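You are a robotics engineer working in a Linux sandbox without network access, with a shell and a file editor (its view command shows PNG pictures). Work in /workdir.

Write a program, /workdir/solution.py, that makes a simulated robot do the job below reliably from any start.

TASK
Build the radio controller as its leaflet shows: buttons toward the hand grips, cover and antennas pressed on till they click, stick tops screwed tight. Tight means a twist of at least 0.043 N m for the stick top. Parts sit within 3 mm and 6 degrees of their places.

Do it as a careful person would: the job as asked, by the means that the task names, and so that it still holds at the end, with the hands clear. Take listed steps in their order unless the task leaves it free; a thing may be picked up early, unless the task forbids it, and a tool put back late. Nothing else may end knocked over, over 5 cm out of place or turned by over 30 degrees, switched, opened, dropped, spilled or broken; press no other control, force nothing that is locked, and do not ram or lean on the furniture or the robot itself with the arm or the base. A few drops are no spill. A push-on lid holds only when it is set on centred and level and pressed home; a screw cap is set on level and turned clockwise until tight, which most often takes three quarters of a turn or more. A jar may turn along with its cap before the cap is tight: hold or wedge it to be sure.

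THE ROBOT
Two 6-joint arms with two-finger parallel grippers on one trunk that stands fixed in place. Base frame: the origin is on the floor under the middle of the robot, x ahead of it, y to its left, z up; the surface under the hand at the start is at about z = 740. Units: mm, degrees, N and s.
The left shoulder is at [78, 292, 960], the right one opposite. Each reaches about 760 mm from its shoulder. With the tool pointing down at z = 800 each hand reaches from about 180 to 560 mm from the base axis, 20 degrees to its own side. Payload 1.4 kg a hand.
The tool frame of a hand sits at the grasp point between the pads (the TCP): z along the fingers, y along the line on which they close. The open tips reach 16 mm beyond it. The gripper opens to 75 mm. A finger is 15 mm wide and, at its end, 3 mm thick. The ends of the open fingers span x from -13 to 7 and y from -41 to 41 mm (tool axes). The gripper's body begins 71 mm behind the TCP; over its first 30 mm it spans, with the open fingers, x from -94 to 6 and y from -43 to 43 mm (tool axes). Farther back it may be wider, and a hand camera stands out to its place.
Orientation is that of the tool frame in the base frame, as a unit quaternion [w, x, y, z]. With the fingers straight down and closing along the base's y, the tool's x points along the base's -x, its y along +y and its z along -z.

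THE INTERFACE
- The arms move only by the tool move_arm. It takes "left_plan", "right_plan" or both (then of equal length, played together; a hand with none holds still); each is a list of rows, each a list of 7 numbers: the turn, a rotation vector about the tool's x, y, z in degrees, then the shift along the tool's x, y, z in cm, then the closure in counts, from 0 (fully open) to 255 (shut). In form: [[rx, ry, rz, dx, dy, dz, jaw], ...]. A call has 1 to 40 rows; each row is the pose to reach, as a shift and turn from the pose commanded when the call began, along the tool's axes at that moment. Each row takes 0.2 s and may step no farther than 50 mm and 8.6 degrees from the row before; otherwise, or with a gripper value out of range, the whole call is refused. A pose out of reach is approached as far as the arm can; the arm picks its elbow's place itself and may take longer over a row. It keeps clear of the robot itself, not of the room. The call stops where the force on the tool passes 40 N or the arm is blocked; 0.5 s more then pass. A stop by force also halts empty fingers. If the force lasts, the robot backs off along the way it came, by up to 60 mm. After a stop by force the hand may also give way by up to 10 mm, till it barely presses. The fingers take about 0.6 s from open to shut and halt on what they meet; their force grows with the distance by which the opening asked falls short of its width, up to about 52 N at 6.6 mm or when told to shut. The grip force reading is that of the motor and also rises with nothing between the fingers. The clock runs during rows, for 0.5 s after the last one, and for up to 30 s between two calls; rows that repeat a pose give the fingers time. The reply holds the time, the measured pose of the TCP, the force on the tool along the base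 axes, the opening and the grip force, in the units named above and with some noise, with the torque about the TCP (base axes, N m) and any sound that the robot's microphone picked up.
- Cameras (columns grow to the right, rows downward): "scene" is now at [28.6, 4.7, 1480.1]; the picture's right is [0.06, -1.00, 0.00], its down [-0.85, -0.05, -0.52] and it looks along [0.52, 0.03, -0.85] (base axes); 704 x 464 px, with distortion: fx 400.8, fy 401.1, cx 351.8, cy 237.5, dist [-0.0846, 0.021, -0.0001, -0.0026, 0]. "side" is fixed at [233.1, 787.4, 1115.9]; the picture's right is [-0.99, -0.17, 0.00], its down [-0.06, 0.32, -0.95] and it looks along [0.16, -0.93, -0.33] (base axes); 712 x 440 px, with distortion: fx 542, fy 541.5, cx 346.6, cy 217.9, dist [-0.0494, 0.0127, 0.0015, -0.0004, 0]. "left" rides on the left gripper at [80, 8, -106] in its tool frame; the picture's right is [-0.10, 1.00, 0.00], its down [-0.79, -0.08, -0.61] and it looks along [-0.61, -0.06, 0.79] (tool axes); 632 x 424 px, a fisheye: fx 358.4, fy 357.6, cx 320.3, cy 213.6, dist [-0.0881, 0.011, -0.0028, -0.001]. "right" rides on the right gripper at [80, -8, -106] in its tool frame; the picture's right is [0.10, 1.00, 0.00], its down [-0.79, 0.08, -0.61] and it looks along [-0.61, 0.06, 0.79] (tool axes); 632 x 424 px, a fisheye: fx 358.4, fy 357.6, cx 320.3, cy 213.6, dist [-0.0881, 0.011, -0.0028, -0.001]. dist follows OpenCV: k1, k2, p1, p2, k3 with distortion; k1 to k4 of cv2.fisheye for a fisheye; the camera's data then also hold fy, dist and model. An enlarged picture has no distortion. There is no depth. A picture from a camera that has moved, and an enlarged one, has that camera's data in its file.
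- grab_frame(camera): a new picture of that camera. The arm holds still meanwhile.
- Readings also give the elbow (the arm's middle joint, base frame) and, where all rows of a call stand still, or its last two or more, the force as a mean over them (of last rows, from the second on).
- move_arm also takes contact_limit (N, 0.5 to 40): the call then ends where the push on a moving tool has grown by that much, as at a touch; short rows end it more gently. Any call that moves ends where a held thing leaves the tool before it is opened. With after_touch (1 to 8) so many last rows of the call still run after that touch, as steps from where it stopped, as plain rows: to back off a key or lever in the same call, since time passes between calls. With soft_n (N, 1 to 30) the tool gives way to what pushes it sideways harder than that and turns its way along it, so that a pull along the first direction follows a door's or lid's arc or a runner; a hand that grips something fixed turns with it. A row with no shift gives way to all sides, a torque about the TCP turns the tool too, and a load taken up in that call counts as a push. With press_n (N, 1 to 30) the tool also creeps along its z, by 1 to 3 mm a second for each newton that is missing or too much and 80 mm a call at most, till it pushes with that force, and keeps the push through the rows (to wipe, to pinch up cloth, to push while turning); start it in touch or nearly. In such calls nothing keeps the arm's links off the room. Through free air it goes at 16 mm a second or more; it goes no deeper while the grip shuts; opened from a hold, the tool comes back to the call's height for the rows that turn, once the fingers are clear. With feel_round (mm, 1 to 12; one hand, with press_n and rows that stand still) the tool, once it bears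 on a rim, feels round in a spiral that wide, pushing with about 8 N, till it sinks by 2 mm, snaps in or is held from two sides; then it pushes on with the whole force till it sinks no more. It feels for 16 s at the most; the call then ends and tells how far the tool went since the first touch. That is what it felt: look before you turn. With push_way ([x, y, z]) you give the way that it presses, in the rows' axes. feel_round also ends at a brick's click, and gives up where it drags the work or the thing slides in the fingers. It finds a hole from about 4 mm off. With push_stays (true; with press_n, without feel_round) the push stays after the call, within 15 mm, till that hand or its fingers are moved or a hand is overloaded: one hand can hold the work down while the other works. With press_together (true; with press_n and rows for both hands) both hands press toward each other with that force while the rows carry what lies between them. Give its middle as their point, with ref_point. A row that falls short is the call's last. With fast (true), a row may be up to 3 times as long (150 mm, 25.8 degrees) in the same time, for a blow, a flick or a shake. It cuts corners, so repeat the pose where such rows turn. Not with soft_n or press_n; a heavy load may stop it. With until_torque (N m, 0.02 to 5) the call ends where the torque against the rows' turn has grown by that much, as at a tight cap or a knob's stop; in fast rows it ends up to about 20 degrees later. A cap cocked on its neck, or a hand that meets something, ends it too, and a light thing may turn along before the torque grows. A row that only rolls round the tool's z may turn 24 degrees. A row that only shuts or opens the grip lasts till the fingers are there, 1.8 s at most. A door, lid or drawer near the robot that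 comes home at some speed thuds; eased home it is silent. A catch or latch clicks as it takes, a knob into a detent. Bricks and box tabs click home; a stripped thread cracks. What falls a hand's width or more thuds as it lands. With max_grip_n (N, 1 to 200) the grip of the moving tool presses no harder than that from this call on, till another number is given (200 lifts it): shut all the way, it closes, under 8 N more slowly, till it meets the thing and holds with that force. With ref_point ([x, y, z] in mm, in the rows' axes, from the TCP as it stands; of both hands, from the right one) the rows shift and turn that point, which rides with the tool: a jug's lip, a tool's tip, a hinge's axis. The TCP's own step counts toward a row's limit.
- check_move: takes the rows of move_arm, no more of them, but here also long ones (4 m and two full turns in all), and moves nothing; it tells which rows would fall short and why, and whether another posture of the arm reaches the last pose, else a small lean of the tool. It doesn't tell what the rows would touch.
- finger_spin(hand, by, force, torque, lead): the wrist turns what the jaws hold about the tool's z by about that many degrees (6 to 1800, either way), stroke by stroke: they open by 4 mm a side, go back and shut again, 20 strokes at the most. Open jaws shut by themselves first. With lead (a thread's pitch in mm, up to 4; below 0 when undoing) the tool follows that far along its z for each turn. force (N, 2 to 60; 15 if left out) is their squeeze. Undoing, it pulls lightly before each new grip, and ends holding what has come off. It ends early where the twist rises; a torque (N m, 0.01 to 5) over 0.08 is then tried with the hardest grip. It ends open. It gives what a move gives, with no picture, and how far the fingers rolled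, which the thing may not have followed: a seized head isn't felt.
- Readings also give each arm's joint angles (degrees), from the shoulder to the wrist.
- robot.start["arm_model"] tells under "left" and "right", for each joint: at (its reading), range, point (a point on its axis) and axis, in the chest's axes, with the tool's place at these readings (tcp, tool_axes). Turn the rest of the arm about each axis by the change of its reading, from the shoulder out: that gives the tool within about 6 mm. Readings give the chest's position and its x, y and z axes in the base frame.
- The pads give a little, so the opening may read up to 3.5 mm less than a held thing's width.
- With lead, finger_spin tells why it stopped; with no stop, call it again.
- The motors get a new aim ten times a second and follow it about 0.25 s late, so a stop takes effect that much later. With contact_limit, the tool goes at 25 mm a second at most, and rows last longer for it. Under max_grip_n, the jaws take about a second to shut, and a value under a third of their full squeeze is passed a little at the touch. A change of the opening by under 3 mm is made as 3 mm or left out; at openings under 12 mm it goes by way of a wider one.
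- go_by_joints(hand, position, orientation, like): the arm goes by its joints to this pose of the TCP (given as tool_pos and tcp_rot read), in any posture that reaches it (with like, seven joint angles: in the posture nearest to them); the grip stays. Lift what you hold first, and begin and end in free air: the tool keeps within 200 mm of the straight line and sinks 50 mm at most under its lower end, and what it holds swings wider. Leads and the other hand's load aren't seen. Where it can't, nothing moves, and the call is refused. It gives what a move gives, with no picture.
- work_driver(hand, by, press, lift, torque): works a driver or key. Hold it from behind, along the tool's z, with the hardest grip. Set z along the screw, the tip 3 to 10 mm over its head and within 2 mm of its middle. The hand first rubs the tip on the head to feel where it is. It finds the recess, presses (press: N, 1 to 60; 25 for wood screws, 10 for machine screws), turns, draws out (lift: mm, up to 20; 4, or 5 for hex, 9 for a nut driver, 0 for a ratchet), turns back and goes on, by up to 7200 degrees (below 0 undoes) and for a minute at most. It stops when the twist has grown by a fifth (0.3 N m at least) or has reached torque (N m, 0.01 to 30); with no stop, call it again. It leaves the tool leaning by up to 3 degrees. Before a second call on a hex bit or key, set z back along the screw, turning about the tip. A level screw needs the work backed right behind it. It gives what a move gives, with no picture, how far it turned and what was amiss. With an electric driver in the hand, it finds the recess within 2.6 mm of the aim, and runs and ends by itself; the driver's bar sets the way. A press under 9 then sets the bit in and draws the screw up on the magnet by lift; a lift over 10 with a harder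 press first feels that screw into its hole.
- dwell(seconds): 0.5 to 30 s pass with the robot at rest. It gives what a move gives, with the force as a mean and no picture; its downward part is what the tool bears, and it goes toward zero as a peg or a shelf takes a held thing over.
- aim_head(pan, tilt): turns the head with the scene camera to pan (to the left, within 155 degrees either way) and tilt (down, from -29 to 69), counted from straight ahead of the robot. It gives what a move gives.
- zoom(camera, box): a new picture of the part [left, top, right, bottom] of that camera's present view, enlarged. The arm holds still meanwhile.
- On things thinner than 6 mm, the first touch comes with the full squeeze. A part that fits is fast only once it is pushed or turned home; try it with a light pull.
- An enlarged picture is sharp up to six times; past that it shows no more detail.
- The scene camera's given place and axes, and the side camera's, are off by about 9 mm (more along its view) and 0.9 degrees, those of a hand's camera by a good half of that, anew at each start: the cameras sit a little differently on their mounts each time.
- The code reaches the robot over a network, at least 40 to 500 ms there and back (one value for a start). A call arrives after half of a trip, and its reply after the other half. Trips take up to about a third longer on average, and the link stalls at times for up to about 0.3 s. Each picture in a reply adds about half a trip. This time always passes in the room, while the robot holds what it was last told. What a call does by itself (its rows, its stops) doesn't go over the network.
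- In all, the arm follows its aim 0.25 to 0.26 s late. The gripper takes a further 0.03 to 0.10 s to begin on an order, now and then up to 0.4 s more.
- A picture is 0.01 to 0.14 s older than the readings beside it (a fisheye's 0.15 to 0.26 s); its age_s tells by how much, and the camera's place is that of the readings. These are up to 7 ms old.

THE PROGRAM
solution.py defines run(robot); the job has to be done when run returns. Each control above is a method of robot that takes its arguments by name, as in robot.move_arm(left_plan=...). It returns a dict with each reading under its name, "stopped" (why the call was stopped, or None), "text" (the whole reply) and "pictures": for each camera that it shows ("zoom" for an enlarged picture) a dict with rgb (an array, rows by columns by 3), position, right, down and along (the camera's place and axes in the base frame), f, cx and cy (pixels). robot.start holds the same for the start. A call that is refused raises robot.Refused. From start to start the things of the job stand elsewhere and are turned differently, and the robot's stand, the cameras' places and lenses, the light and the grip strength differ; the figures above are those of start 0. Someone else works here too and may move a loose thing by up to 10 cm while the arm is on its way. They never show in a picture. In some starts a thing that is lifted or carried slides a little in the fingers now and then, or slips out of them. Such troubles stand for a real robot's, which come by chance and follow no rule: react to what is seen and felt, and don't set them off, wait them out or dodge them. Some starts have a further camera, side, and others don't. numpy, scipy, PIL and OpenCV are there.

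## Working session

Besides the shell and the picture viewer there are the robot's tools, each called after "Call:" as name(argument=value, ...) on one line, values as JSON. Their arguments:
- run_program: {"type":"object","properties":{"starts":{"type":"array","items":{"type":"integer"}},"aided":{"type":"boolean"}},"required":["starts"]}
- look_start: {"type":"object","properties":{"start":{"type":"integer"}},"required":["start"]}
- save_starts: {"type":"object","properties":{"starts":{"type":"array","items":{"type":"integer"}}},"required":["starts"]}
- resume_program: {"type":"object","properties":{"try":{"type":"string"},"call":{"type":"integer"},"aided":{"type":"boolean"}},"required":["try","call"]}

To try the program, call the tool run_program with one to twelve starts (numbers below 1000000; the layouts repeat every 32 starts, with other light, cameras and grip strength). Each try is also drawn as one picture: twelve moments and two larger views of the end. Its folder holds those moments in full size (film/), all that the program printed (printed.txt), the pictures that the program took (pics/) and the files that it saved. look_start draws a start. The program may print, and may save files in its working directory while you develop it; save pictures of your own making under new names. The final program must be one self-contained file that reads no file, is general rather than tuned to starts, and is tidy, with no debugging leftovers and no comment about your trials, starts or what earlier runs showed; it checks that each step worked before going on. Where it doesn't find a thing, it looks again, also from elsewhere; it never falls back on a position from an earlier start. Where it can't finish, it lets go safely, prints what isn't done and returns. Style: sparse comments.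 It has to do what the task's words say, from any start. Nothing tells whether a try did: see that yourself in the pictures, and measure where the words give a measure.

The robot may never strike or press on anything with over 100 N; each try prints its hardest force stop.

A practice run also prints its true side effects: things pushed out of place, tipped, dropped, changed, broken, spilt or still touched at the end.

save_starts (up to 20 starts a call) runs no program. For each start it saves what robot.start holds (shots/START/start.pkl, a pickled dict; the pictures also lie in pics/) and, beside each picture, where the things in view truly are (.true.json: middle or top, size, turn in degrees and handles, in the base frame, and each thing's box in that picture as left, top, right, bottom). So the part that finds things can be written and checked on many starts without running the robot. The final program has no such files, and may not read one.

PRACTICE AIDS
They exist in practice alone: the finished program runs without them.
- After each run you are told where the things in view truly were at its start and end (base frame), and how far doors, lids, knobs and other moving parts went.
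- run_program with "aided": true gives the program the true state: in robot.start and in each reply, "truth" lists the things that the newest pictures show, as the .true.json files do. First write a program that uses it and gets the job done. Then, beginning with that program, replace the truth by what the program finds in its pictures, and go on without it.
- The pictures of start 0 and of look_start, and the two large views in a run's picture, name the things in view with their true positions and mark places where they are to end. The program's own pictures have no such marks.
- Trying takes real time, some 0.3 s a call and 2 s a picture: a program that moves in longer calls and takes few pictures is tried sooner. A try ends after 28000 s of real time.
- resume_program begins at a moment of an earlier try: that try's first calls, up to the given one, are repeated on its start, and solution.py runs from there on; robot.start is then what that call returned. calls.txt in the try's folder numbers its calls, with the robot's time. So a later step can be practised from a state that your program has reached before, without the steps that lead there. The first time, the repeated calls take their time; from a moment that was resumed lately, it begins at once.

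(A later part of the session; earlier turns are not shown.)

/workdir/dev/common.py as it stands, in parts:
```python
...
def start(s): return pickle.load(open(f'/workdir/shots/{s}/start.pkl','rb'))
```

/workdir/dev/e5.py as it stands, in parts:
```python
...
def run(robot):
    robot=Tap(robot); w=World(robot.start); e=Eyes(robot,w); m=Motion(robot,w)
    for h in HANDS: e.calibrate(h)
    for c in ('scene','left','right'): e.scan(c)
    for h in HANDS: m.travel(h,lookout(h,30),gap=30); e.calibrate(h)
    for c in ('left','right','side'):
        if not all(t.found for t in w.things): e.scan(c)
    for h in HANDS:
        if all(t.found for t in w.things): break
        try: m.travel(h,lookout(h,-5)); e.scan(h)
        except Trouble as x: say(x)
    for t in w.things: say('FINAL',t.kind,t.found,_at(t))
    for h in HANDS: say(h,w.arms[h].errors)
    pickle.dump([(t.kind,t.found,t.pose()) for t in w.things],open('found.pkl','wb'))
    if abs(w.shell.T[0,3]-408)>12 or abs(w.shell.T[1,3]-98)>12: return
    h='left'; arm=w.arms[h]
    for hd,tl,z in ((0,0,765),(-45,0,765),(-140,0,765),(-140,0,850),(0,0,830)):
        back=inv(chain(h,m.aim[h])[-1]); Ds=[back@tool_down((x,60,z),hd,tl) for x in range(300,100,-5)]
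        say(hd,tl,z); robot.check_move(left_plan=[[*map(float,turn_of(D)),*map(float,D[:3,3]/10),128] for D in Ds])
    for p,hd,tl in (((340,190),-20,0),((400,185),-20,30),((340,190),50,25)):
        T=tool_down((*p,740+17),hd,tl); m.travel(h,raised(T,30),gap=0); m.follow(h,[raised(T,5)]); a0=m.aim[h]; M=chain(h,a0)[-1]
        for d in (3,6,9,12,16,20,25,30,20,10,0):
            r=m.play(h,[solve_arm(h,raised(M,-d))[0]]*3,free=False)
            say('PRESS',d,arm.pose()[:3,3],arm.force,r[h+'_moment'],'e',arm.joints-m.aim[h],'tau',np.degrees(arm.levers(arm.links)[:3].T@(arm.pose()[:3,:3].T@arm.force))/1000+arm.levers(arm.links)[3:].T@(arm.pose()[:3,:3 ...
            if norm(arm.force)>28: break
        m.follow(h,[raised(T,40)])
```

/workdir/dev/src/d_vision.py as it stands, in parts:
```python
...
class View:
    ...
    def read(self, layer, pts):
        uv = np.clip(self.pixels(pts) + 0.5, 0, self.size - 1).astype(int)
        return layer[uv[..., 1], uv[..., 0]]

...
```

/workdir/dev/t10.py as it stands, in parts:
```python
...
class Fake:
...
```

```bash
cd /workdir/dev/src; cat k_job.py; cat x_log.py x_run.py; cat ../mk.sh
```

```text
# --------------------------------------------------------------------- job

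class Step:
    """A part goes to a seat on a base. It first touches `entry` mm above the seat, and may have to click."""

    def __init__(self, title, kind, base, seat, entry, click=False):
        self.title, self.kind, self.base, self.seat, self.entry, self.click = title, kind, base, frame(seat), entry, click


STEPS = ([Step(title, kind, 'shell', (*POCKETS[kind], FLOOR), DECK - FLOOR)
          for title, kind in zip(('red gimbal', 'blue gimbal', 'battery', 'radio module'), POCKETS)]
         + [Step('cover', 'cover', 'shell', (0, 0, DECK), 11, click=True)]
         + [Step(f'top of the {base} stick', 'top', base, (0, 0, SHOULDER + THREAD), STEM_TIP - SHOULDER - THREAD)
            for base in ('red', 'blue')]
         + [Step(f'antenna by the {side} stick', 'antenna', 'shell', (*peg, DECK), 8.8, click=True)
            for side, peg in zip(('red', 'blue'), PEGS)])
LOOKOUTS = ((30, 260), (25, 380, 20), (55, 330), (0, 260), (0, 380, 20), (45, 420, 20), (-25, 300))
SCREW_GRIP, TIGHT = 25, 0.085


class Job:
    def __init__(self, robot):
        self.world = World(robot.start)
        self.eyes, self.motion = Eyes(robot, self.world), Motion(robot, self.world)
        self.hold = None

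    def survey(self):
        world, landmarks = self.world, self.world.things[:2]
        for hand in HANDS:
            self.eyes.calibrate(hand)
        for camera in ('scene', *HANDS):
            self.eyes.scan(camera, landmarks)
        for hand in HANDS:
            with contextlib.suppress(Trouble):
                self.motion.travel(hand, lookout(hand, *LOOKOUTS[0]), 45)
            self.eyes.calibrate(hand)
        for camera in world.cameras:
            if camera != 'side' or not all(t.found for t in world.things):
                self.eyes.scan(camera, landmarks)
        self.seek(world.things[:-1])

    def seek(self, things):
        """Look with every camera, and from one lookout after another, till the things are found."""
        def seen(cameras):
            for camera in cameras:
                if not all(t.found for t in things):
                    self.eyes.scan(camera)
            return all(t.found for t in things)
        if seen(self.world.cameras):
            return True
        for place, hand in grid(LOOKOUTS, HANDS):
            with contextlib.suppress(Trouble):
                self.park(other(hand))
                self.motion.travel(hand, lookout(hand, *place))
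                if seen((hand, 'scene')):
                    return True
        return False

    def park(self, hand):
        goal = berth(self.world, hand)
        if gap_between(self.world.arms[hand].pose(), goal)[0] > 25:
            self.motion.travel(hand, goal)

    def look(self, hand, things, point, radius):
        view = self.eyes.zoom(hand, point, radius)
        return [self.eyes.track(view, thing) for thing in things]

    def inspect(self, hand, part):
        if not self.look(hand, [part], part.middle(), part.shape.radius + 14)[0]:
            if part.parent is self.world.room:
                self.world.lose(part)
            raise Trouble(f'the {part.kind} is not where it was')

    def reach_for(self, part, hold):
        """Bring the open fingers round a part."""
        world, motion, hand, grasp = self.world, self.motion, hold.hand, hold.grasp

        def tool(height):
            return raised(part.pose() @ grasp.T, height)
        world.relabel(part, flat(0, 0, yaw_of(inv(part.pose()) @ hold.pose @ hold.twist), 0))
        self.park(other(hand))
        self.hold, clear = hold, part.shape.size[2] - grasp.point[2] + 14
        motion.travel(hand, tool(clear + 15), grasp.width + 16)
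        before = [t.middle() for t in world.things]
        self.eyes.scan(hand)
        if not part.found or max(norm(t.middle() - p) for t, p in zip(world.things, before)) > 12:
            raise Trouble('things have been moved')
        for height in (min(clear, 30), 0):
            world.jostle(part, 1.5, 1.5)
            self.inspect(hand, part)
            motion.follow(hand, [Space(world, hand).eased(tool(height))], gap=grasp.width + 10)
        self.inspect(hand, part)
        for _ in range(2):
            say('before grip', offset(tool(0), world.arms[hand].pose()))
            if gap_between(world.arms[hand].pose(), tool(0))[0] > 1.5:
                motion.follow(hand, [tool(0)])

    def take(self, part, hold):
        arm = self.world.arms[hold.hand]
        self.reach_for(part, hold)
        self.motion.grip(hold.hand, 0)
        if not -5 < arm.gap - hold.grasp.width < 2:
            raise Trouble(f'the fingers missed the {part.kind}')
        self.world.pinch(part, arm, hold.grasp.point)
        self.motion.rise(hold.hand, 22)
        self.inspect(hold.hand, part)
        say('held', offset(hold.grasp.T, inv(part.T)), arm.gap)

    def let_go(self, part, hold, spare):
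        self.motion.grip(hold.hand, hold.grasp.width + spare)
        self.motion.rise(hold.hand, part.shape.size[2] - hold.grasp.point[2] + 22)

    def set_down(self, part, hold):
        world, motion, hand = self.world, self.motion, hold.hand

        def tool(height):
            return raised(hold.pose @ hold.twist, height) @ inv(part.T)
        motion.travel(hand, tool(20))
        self.inspect(hand, part)
        motion.follow(hand, [tool(-1.5)], 6, free=False)
        T = part.pose()
        world.stand(part, flat(*T[:2, 3], yaw_of(T)), 2, 2)
        self.let_go(part, hold, 10)

    def insert(self, part, hold, step):
        world, motion, hand, shell = self.world, self.motion, hold.hand, self.world.shell
        base, seat, entry = world.all(step.base)[0], step.seat @ hold.twist, step.entry

        def tool(height):
            return raised(base.pose() @ seat, height) @ inv(part.T)

        def error():
            return offset(base.pose() @ seat, part.pose())

        def look(radius=max(part.shape.radius + 15, 60)):
            point = (part.pose()[:3, 3] + apply(base.pose() @ seat, (0, 0, entry + 10))) / 2
            near = [t for t in world.with_parts(shell) if t is not part and norm(t.middle() - point) < 100]
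            *fits, fit = self.look(hand, near + [part], point, radius)
            if not any(fits):
                world.lose(shell)
                raise Trouble('the shell is not where it was')
            return fit
        motion.travel(hand, tool(entry + (35 if part.kind == 'cover' else 22)))
        world.jostle(shell, 1.5, 1)
        look(100)
        for _ in range(4):
            for height in (9, 3):
                motion.follow(hand, [tool(entry + height)], 8)
                e = error()
                look()
                say('hover', height, e, error(), np.sqrt(np.diag(world.expect(base, part)[1])))
            for _ in range(3):
                if norm(error()[:2]) > 0.7:
                    motion.follow(hand, [tool(entry + 2.5)])
                    say('again', error())
            motion.follow(hand, [tool(entry - 7)], 3, free=False)
            say('in', error(), world.arms[hand].force)
            if error()[2] < entry - 2.5:
                motion.follow(hand, [tool(-2)], 3, free=False)
                say('down', error(), world.arms[hand].force)
            world.jostle(shell, 0.5, 0.3)
            look()
            say('seen', error())
            if error()[2] < entry - 2.5 and self.push_home(part, hand, step):
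                break
        else:
            raise Trouble(f'the {step.title} does not go home')
        world.put(part, shell, inv(shell.pose()) @ base.pose() @ seat, spread_of(1.5, 2))
        self.let_go(part, hold, 4 if part.shape.period else 9)
        world.jostle(shell, 1, 0.6)
        fit = look()
        say('RESULT', part.kind, error())
        if not fit or norm(error()[:3]) > 2 or lean_of(part.pose()) > 4:
            raise Trouble(f'the {step.title} is not in its seat')
        part.built = True

    def push_home(self, part, hand, step):
        home = not step.click
        for force in (8, 16, 22, 28, 33) if step.click else (4,):
            reply = self.motion.press(hand, part.middle(), force)
            say('press', force, self.world.arms[hand].force, part.pose()[:3, 3])
            if 'snap' in reply['text'] or 'click' in reply['text']:
                home = True
                break
        self.motion.press(hand, part.middle(), 0.5)
        return home

    def screw(self, top, base):
        """Turn a stick top clockwise, stroke by stroke, till it is down and the fingers slip on it."""
        world, motion = self.world, self.motion
        hold, sweep = Planner(world, top).strokes()
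        say('STROKES', hold.hand, hold.grasp.tilt, sweep, hold.cost)
        hand, angles = hold.hand, np.linspace(0, -sweep, sweep // 5 + 1)
        self.reach_for(top, hold)
        yaw = yaw_of(top.pose())

        def tool(angle):
            T = top.pose()
            return flat(*T[:2, 3], yaw + angle, T[2, 3] - 0.5) @ hold.grasp.T

        def left():
            return (inv(base.pose()) @ top.pose())[2, 3] - SHOULDER
        turned = looked = 0
        while turned < 360 * (THREAD / PITCH + 4):
            motion.grip(hand, 0, SCREW_GRIP)
            if not -4 < world.arms[hand].gap - hold.grasp.width < 2:
                raise Trouble('the fingers missed the stick top')
            motion.follow(hand, map(tool, angles[1:]), free=False)
            turned += sweep
            twist = motion.twist(hand, top.middle())
            top.T = raised(top.T, -np.clip(left(), 0, PITCH * sweep / 360))
            motion.grip(hand, hold.grasp.width + 8)
            if twist > TIGHT or turned - looked > 400:
                looked = turned
                world.jostle(world.shell, 1, 1)
                world.loosen(top, spread_of((0.3, 0.3, 0.8), 0.3))
                self.look(hand, [world.shell, world.all('cover')[0], base, top], top.middle(), 55)
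            say('stroke', turned, round(twist, 3), round(left(), 2), world.arms[hand].force)
            if twist > TIGHT and left() < 1.2:
                self.let_go(top, hold, 9)
                return
            motion.follow(hand, map(tool, angles[-2::-1]))
        raise Trouble('the stick top does not get tight')

    def recover(self, part):
        """After trouble, see whether the part is still in the fingers, and draw the hand back."""
        world, hold = self.world, self.hold
        if hold is None:
            return
        part.mishaps.append(hold)
        arm = world.arms[hold.hand]
        if part.parent is arm and arm.gap < 6 or part.parent is world.shell and not part.built:
            world.lose(part)
        with contextlib.suppress(Trouble):
            if part.parent is not arm and arm.gap > 6:
                self.motion.grip(hold.hand, arm.gap + 8)
            self.motion.rise(hold.hand, np.clip(TABLE + 100 - arm.pose()[2, 3], 5, 60))

    def build(self, step):
        world, base = self.world, self.world.all(step.base)[0]
        goal = apply(base.pose(), step.seat[:3, 3])
        part = min((t for t in world.all(step.kind) if not t.built), key=lambda t: (not t.found, norm(t.middle() - goal)))
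        for _ in range(10):
            if not self.seek([world.shell, part]):
                raise Trouble(f"the {part.kind if world.shell.found else 'shell'} is not to be seen")
            try:
                if not part.built:
                    self.advance(part, step, base)
                if part.built and part.kind == 'top':
                    self.screw(part, base)
                if part.built:
                    return
            except Trouble as trouble:
                print(f'{step.title}: {trouble}')
                say('TROUBLE', trouble)
                self.recover(part)
        raise Trouble('too many tries')

    def advance(self, part, step, base):
        """Bring a part to its seat, or else to a place from where it can be brought there."""
        held = None
        if isinstance(part.parent, Arm):
            held = Hold(0, part.parent.hand, copy.copy(self.hold.grasp), None, None)
            held.grasp.T = inv(part.T)
        take, leave, final = Planner(self.world, part).plan(base.pose() @ step.seat, held)
        say('PLAN', part.kind, take.hand, take.grasp.tilt, take.grasp.width, final, take.cost, leave.cost)
        if not held:
            self.take(part, take)
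        self.park(other(take.hand))
        self.hold = leave
        if final:
            self.insert(part, leave, step)
        else:
            self.set_down(part, leave)

    def retire(self):
        for hand in HANDS:
            with contextlib.suppress(Trouble):
                self.park(hand)


def run(robot):
    job, todo = Job(robot), list(STEPS)
    try:
        job.survey()
        while todo:
            job.build(todo[0])
            todo.pop(0)
    except Trouble as trouble:
        print(f'Stopped: {trouble}')
    job.retire()
    print('Not done: ' + ', '.join(step.title for step in todo) if todo else 'The controller is built.')


import pickle, time, traceback, sys
np.set_printoptions(precision=2,suppress=True,linewidth=170)
_LOG=open('log.txt','w'); _CALLS=[]
def say(*a):
    print(f'[{len(_CALLS)}]',*a,file=_LOG); _LOG.flush()
def notes(r): return [t for t in r['text'].split('\n') if not t.startswith(('left_','right_','chest','t:','head')) and 'joints allow' not in t]
def _slim(r):
    r=dict(r); r['pictures']={k:dict(p,rgb=cv2.imencode('.png',p['rgb'])[1]) for k,p in (r.get('pictures') or {}).items()}; return r
class Tap:
    def __init__(s,robot): s._r=robot; s.start=robot.start; s.Refused=robot.Refused; s._f=open('calls.pkl','wb'); pickle.dump(('start',{},_slim(robot.start)),s._f)
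    def __getattr__(s,name):
        def call(**k):
            try: r=getattr(s._r,name)(**k)
            except s.Refused as e: say('REFUSED',name,e); pickle.dump((name,k,str(e)),s._f); raise
            _CALLS.append(name); pickle.dump((name,k,_slim(r)),s._f); s._f.flush()
            if name not in('zoom','grab_frame') and notes(r): say('NOTE',name,notes(r))
            return r
        return call
def _wrap(cls,name,fmt):
    f=getattr(cls,name)
    def g(self,*a,**k):
        t=time.process_time(); r=f(self,*a,**k); m=fmt(self,r,*a,**k)
        if m: say(name,m,f'{time.process_time()-t:.1f}s')
        return r
    setattr(cls,name,g)
def _fit(f): return 'none' if f is None else f'e{f.edges:.2f} c{f.colour:.2f} seen{f.seen:.2f}'
def _at(t): T=t.pose(); return f'{T[:3,3]} yaw {yaw_of(T):.1f} lean {lean_of(T):.1f}'
_wrap(Eyes,'match',lambda s,r,v,t,st,reach,*a:f'   {t.kind} n{len(st)} r{reach:.0f} {_fit(r)}' if not convincing(r,0.62) or len(a)<2 else None)
_wrap(Eyes,'track',lambda s,r,v,t:f'{t.kind} {_fit(r)} {_at(t)}')
_wrap(Eyes,'identify',lambda s,r,v,t,*a:f'{t.kind} {r} {_at(t)}')
_wrap(Eyes,'calibrate',lambda s,r,h:f'{h} {r} {s.world.cameras[h].T[:3,3]}')
_wrap(Eyes,'scan',lambda s,r,n,*a:f'{n} missing {[t.kind for t in s.world.things if not t.found]} leaflet {s.leaflet_score:.2f}')
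_run=run
def run(robot):
    try: _run(Tap(robot))
    except Exception: say(traceback.format_exc()); print(traceback.format_exc().splitlines()[-1])
#!/bin/bash
# mk.sh [extra files]: concatenates the sources into solution.py
cd /workdir/dev; cat src/[a-w]_*.py "$@" > ../solution.py; python3 -m py_compile ../solution.py && wc -l ../solution.py; rm -rf ../__pycache__
```

```bash
cd /workdir/dev; cat t10.py; cat fakeworld.py; cat lib.py; cat t12.py; cat replay.py; cat show.py; cat ed.py; cat snap.py
```

```text
exec(open('lib.py').read()); exec(open('src/x_log.py').read()); _LOG=sys.stdout
class Fake:
    def __init__(s,st): s.start=st
    def grab_frame(s,camera): return s.start
    def zoom(s,camera,box):
        p=s.start['pictures'][camera]; K=np.array([[p['f'],0,p['cx']],[0,p['fy'],p['cy']],[0,0,1]])
        c=np.array([[box[i],box[j]] for i in(0,2) for j in(1,3)],float)[None]
        n=(cv2.fisheye.undistortPoints if p['model']=='fisheye' else cv2.undistortPoints)(c,K,p['dist']).reshape(-1,2)
        f=min(400/np.ptp(n,axis=0).max(),900); c=200-f*(n.max(0)+n.min(0))/2; u,v=np.meshgrid(np.arange(400)-c[0],np.arange(400)-c[1])
        w=distort(p,np.dstack([u,v,0*u+f])).reshape(400,400,2).astype('f4')
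        return dict(pictures=dict(zoom=dict(rgb=cv2.remap(p['rgb'],w,None,cv2.INTER_CUBIC),f=f,cx=c[0],cy=c[1])))
r=Fake(start(0)); w=World(r.start); e=Eyes(r,w)
for h in HANDS: e.calibrate(h)
for c in ('left','scene'): e.scan(c)
exec(open('e5.py').read())
t=time.time(); p=Space(w,'left').route(lookout('left',25),gripper_skin('left',75)); print(len(p),time.time()-t,len(gripper_skin('left',75)))
m=Motion(r,w); print(np.array(m.leads('left',m.steps('left',p,38))))
KIND={'SH':'shell','R':'red','B':'blue','Y':'battery','O':'module','t':'top','C':'cover','a':'antenna','P':'strip','L':'leaflet'}
def true_poses(s):
    out=[]; seen=[]
    for q in [s%32]+[x for x in (32,33,34,35,39,40,52,59,61,64,1000,1001,5002) if x%32==s%32]:
        for t in truth(q):
            if t['name'] not in ab: continue
            k=KIND[ab[t['name']]]
            if any(k==k2 and norm(np.subtract(c,t['centre']))<5 for k2,c in seen): continue
            seen.append((k,t['centre']))
            out.append((k,flat(*t['centre'][:2],t['yaw'])@frame({'shell':(0,3,0),'leaflet':(0,-95,0),'antenna':(0,0,8)}.get(k,(0,0,0)))))
    return out
def fake_world(s):
    w=World(start(s%32))
    for k,T in true_poses(s): w.stand([t for t in w.all(k) if not t.found][0],T,1,1)
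    nut=[t for q in [s%32]+[x for x in (39,40,52,59,61) if x%32==s%32] for t in truth(q) if t['name']=='brass thumb nut']
    nut=nut or [dict(yaw=-45,centre=[250,460,746])]
    yaw=nut[0]['yaw']; R=turn((0,0,yaw)); n=min(nut,key=lambda t:np.dot(t['centre'],R[:,1]))
    w.table=frame(np.r_[n['centre'][:2],TABLE],R); P=apply(inv(w.table),TABLE_SPOTS)
    w.mat=(P[:,0]>105)&(P[:,0]<765)&(P[:,1]>-325)&(P[:,1]<400)
    return w
import glob,os,pickle,time,sys
for f in sorted(glob.glob('/workdir/dev/src/[a-w]_*.py')): exec(compile(open(f).read(),f,'exec'))
exec(open('/workdir/dev/vis.py').read())
np.set_printoptions(precision=2,suppress=True,linewidth=170)
from mont import mont
from common import truth,start,ab
exec(open('lib.py').read()); exec(open('fakeworld.py').read())
SE=[('red',(-46,0,FLOOR)),('blue',(46,0,FLOOR)),('battery',(0,0,FLOOR)),('module',(0,43,FLOOR)),('cover',(0,0,DECK)),('top',(-46,0,41)),('top',(46,0,41)),('antenna',(-54,43,DECK)),('antenna',(54,43,DECK))]
for s in map(int,sys.argv[1:]):
    w=fake_world(s); out=[]; t0=time.time()
    for k,p in SE:
        c=[t for t in w.all(k) if not t.built and t.found]
        if not c: out.append(k+' ?'); continue
        t=min(c,key=lambda t:min(norm(t.middle()-b) for b in BASE.values())); o=k[:3]+':'
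        for i in range(3):
            try: a,b,fin=Planner(w,t).plan(w.shell.pose()@frame(p))
            except Trouble: o+='XXX'; break
            o+=f'{a.hand[0]}{a.grasp.tilt}'+('' if fin else '>')
            if fin: break
            w.stand(t,b.pose,1,1)
        if k=='top': o+=f'@{min(norm((apply(w.shell.pose(),p)-b)[:2]) for b in BASE.values()):.0f}'
        out.append(o); w.put(t,w.shell,frame(p),np.eye(6)); t.built=True
    print(s,' '.join(out),f'{time.time()-t0:.0f}s',flush=True)
# replay(run_dir, upto): re-run the current src against the recorded replies; returns the job at that call
class Done(BaseException): pass
class Refused(Exception): pass
def load_calls(d):
    out=[]
    with open(f'/workdir/runs/{d}/calls.pkl','rb') as f:
        while True:
            try: out.append(pickle.load(f))
            except EOFError: return out
def fat(r):
    r=dict(r); r['pictures']={k:dict(p,rgb=cv2.imdecode(p['rgb'],1)) for k,p in r['pictures'].items()}; return r
class Replay:
    Refused=Refused
    def __init__(s,d,upto=None):
        s.calls=load_calls(d); s.start=fat(s.calls[0][2]); s.k=0; s.upto=upto or len(s.calls)-1
    def __getattr__(s,name):
        def call(**k):
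            if s.k>=s.upto: raise Done()
            s.k+=1; n,a,r=s.calls[s.k]
            if n!=name: print('diverged at',s.k,n,name); raise Done()
            if isinstance(r,str): raise Refused(r)
            return fat(r)
        return call
def replay(d,upto=None):
    src=open(f'/workdir/runs/{d}/solution.py').read().replace("open('log.txt','w')","open('/tmp/log.txt','w')").replace("open('calls.pkl','wb')","open('/dev/null','wb')")
    g={}; exec(compile(src,d,'exec'),g); jobs=[]; init=g['Job'].__init__
    def i2(self,*a): init(self,*a); jobs.append(self)
    g['Job'].__init__=i2
    try: g['run'](Replay(d,upto))
    except Done: pass
    jobs[0].g=g; return jobs[0]
# show.py out.png run:call ...  : pictures of those calls, side by side
exec(open('lib.py').read()); exec(open('replay.py').read())
ims=[]; C={}
for a in sys.argv[2:]:
    d,ks=a.split(':'); C.setdefault(d,load_calls(d))
    for k in ks.split(','):
        p=list(fat(C[d][int(k)][2])['pictures'].values())[0]; im=p['rgb'][...,::-1]; s=400/max(im.shape); im=cv2.resize(im,None,fx=s,fy=s,interpolation=cv2.INTER_AREA)
        o=np.zeros((400,400,3),np.uint8); o[:im.shape[0],:im.shape[1]]=im; cv2.putText(o,f'{d}:{k}',(3,14),0,0.45,(0,255,255)); ims.append(o)
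n=min(4,len(ims)); ims+=[0*ims[0]]*(-len(ims)%n)
cv2.imwrite('/workdir/view/'+sys.argv[1],np.vstack([np.hstack(ims[i:i+n]) for i in range(0,len(ims),n)]))
def sub(f,a,b):
    p='/workdir/dev/src/'+f; s=open(p).read(); assert s.count(a)==1,(f,a,s.count(a)); open(p,'w').write(s.replace(a,b))
def cut(f,a,b,new):
    p='/workdir/dev/src/'+f; s=open(p).read(); i=s.index(a); k=s.index(b,i) if b else len(s); open(p,'w').write(s[:i]+new+s[k:])
exec(open('lib.py').read()); exec(open('replay.py').read())
import base64,zlib
d,k=sys.argv[1],int(sys.argv[2]); j=replay(d,k); w=j.world
st=dict(j.eyes.robot.start); st.pop('truth',None); st['pictures']={n:dict(p,rgb=np.zeros_like(p['rgb'])) for n,p in st['pictures'].items()}
nodes=[w.room]+w.nodes
plain=lambda o:{a:v for a,v in vars(o).items() if isinstance(v,(int,float,bool,str,np.ndarray,np.generic,type(None),slice))}
data=dict(start=st,nodes=[(plain(n),nodes.index(n.parent) if n.parent else None) for n in nodes],world=plain(w),gains=j.eyes.gains,eyes=plain(j.eyes),aim=j.motion.aim,jaw=j.motion.jaw)
open('/tmp/x_state.py','w').write(f'''

def restore(robot):
    import base64,zlib
    D=pickle.loads(zlib.decompress(base64.b64decode({base64.b64encode(zlib.compress(pickle.dumps(data)))!r})))
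    robot.start=D['start']; j=Job(robot); w=j.world; nodes=[w.room]+w.nodes
    for n,(v,p) in zip(nodes,D['nodes']):
        vars(n).update(v); n.parent=None if p is None else nodes[p]; n.links=None
    vars(w).update(D['world']); vars(j.eyes).update(D['eyes']); j.eyes.gains=D['gains']; j.motion.aim=D['aim']; j.motion.jaw=D['jaw']
    return j
''')
```

```bash
cd /workdir/dev; python3 - <<'E'
s=open('t10.py').read()
s=s[:s.index("exec(open('e5.py')")]
s=s.replace("r=Fake(start(0))","r=Fake(start(int(sys.argv[1])))").replace("for c in ('left','scene')","for c in ('scene','left','right')")
open('t10.py','w').write(s)
E
python3 t10.py 0 | grep -v match | cut -c1-150 | tail -30; ./mk.sh src/x_log.py src/x_run.py
```

```text
[0] calibrate left True [ 72.2    9.49 -98.97] 0.1s
[0] calibrate right True [  77.18   -7.41 -103.01] 0.1s
[0] identify shell True [407.19  99.15 740.  ] yaw -43.1 lean 0.0 0.2s
[0] identify cover True [399.56 -91.86 740.  ] yaw -47.0 lean 0.0 0.3s
[0] identify red True [549.19 103.52 740.  ] yaw 51.9 lean 0.0 0.2s
[0] identify blue False [0. 0. 0.] yaw 0.0 lean 0.0 0.1s
[0] identify battery True [572.58 -43.44 740.  ] yaw -6.7 lean 0.0 0.1s
[0] identify strip True [632.58  -1.48 740.  ] yaw 143.6 lean 0.0 0.2s
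[0] identify antenna True [654.78 -16.85 748.  ] yaw 0.0 lean 0.0 0.1s
[0] identify antenna True [610.45  15.51 748.  ] yaw 0.0 lean 0.0 0.1s
[0] identify top True [275.94  58.9  740.  ] yaw 0.0 lean 0.0 0.1s
[0] identify top False [0. 0. 0.] yaw 0.0 lean 0.0 0.0s
[0] identify top False [0. 0. 0.] yaw 0.0 lean 0.0 0.0s
[0] identify top False [0. 0. 0.] yaw 0.0 lean 0.0 0.0s
[0] identify top False [0. 0. 0.] yaw 0.0 lean 0.0 0.0s
[0] scan scene missing ['blue', 'module', 'top', 'leaflet'] leaflet 0.70 2.4s
[0] track shell e0.82 c0.98 seen1.89 [409.85  99.29 740.  ] yaw -43.3 lean 0.0 0.2s
[0] identify blue True [468.66 182.17 740.  ] yaw 53.4 lean 0.0 0.1s
[0] identify top False [0. 0. 0.] yaw 0.0 lean 0.0 0.0s
[0] scan left missing ['module', 'top', 'leaflet'] leaflet 0.70 0.5s
[0] track cover e0.87 c1.00 seen1.41 [400.92 -93.06 740.  ] yaw -47.3 lean 0.0 0.1s
[0] identify module True [ 610.88 -120.87  739.99] yaw 83.0 lean 0.0 0.1s
[0] identify top False [0. 0. 0.] yaw 0.0 lean 0.0 0.1s
[0] identify top False [0. 0. 0.] yaw 0.0 lean 0.0 0.0s
[0] scan right missing ['top', 'leaflet'] leaflet 0.70 0.6s
1806 ../solution.py
```

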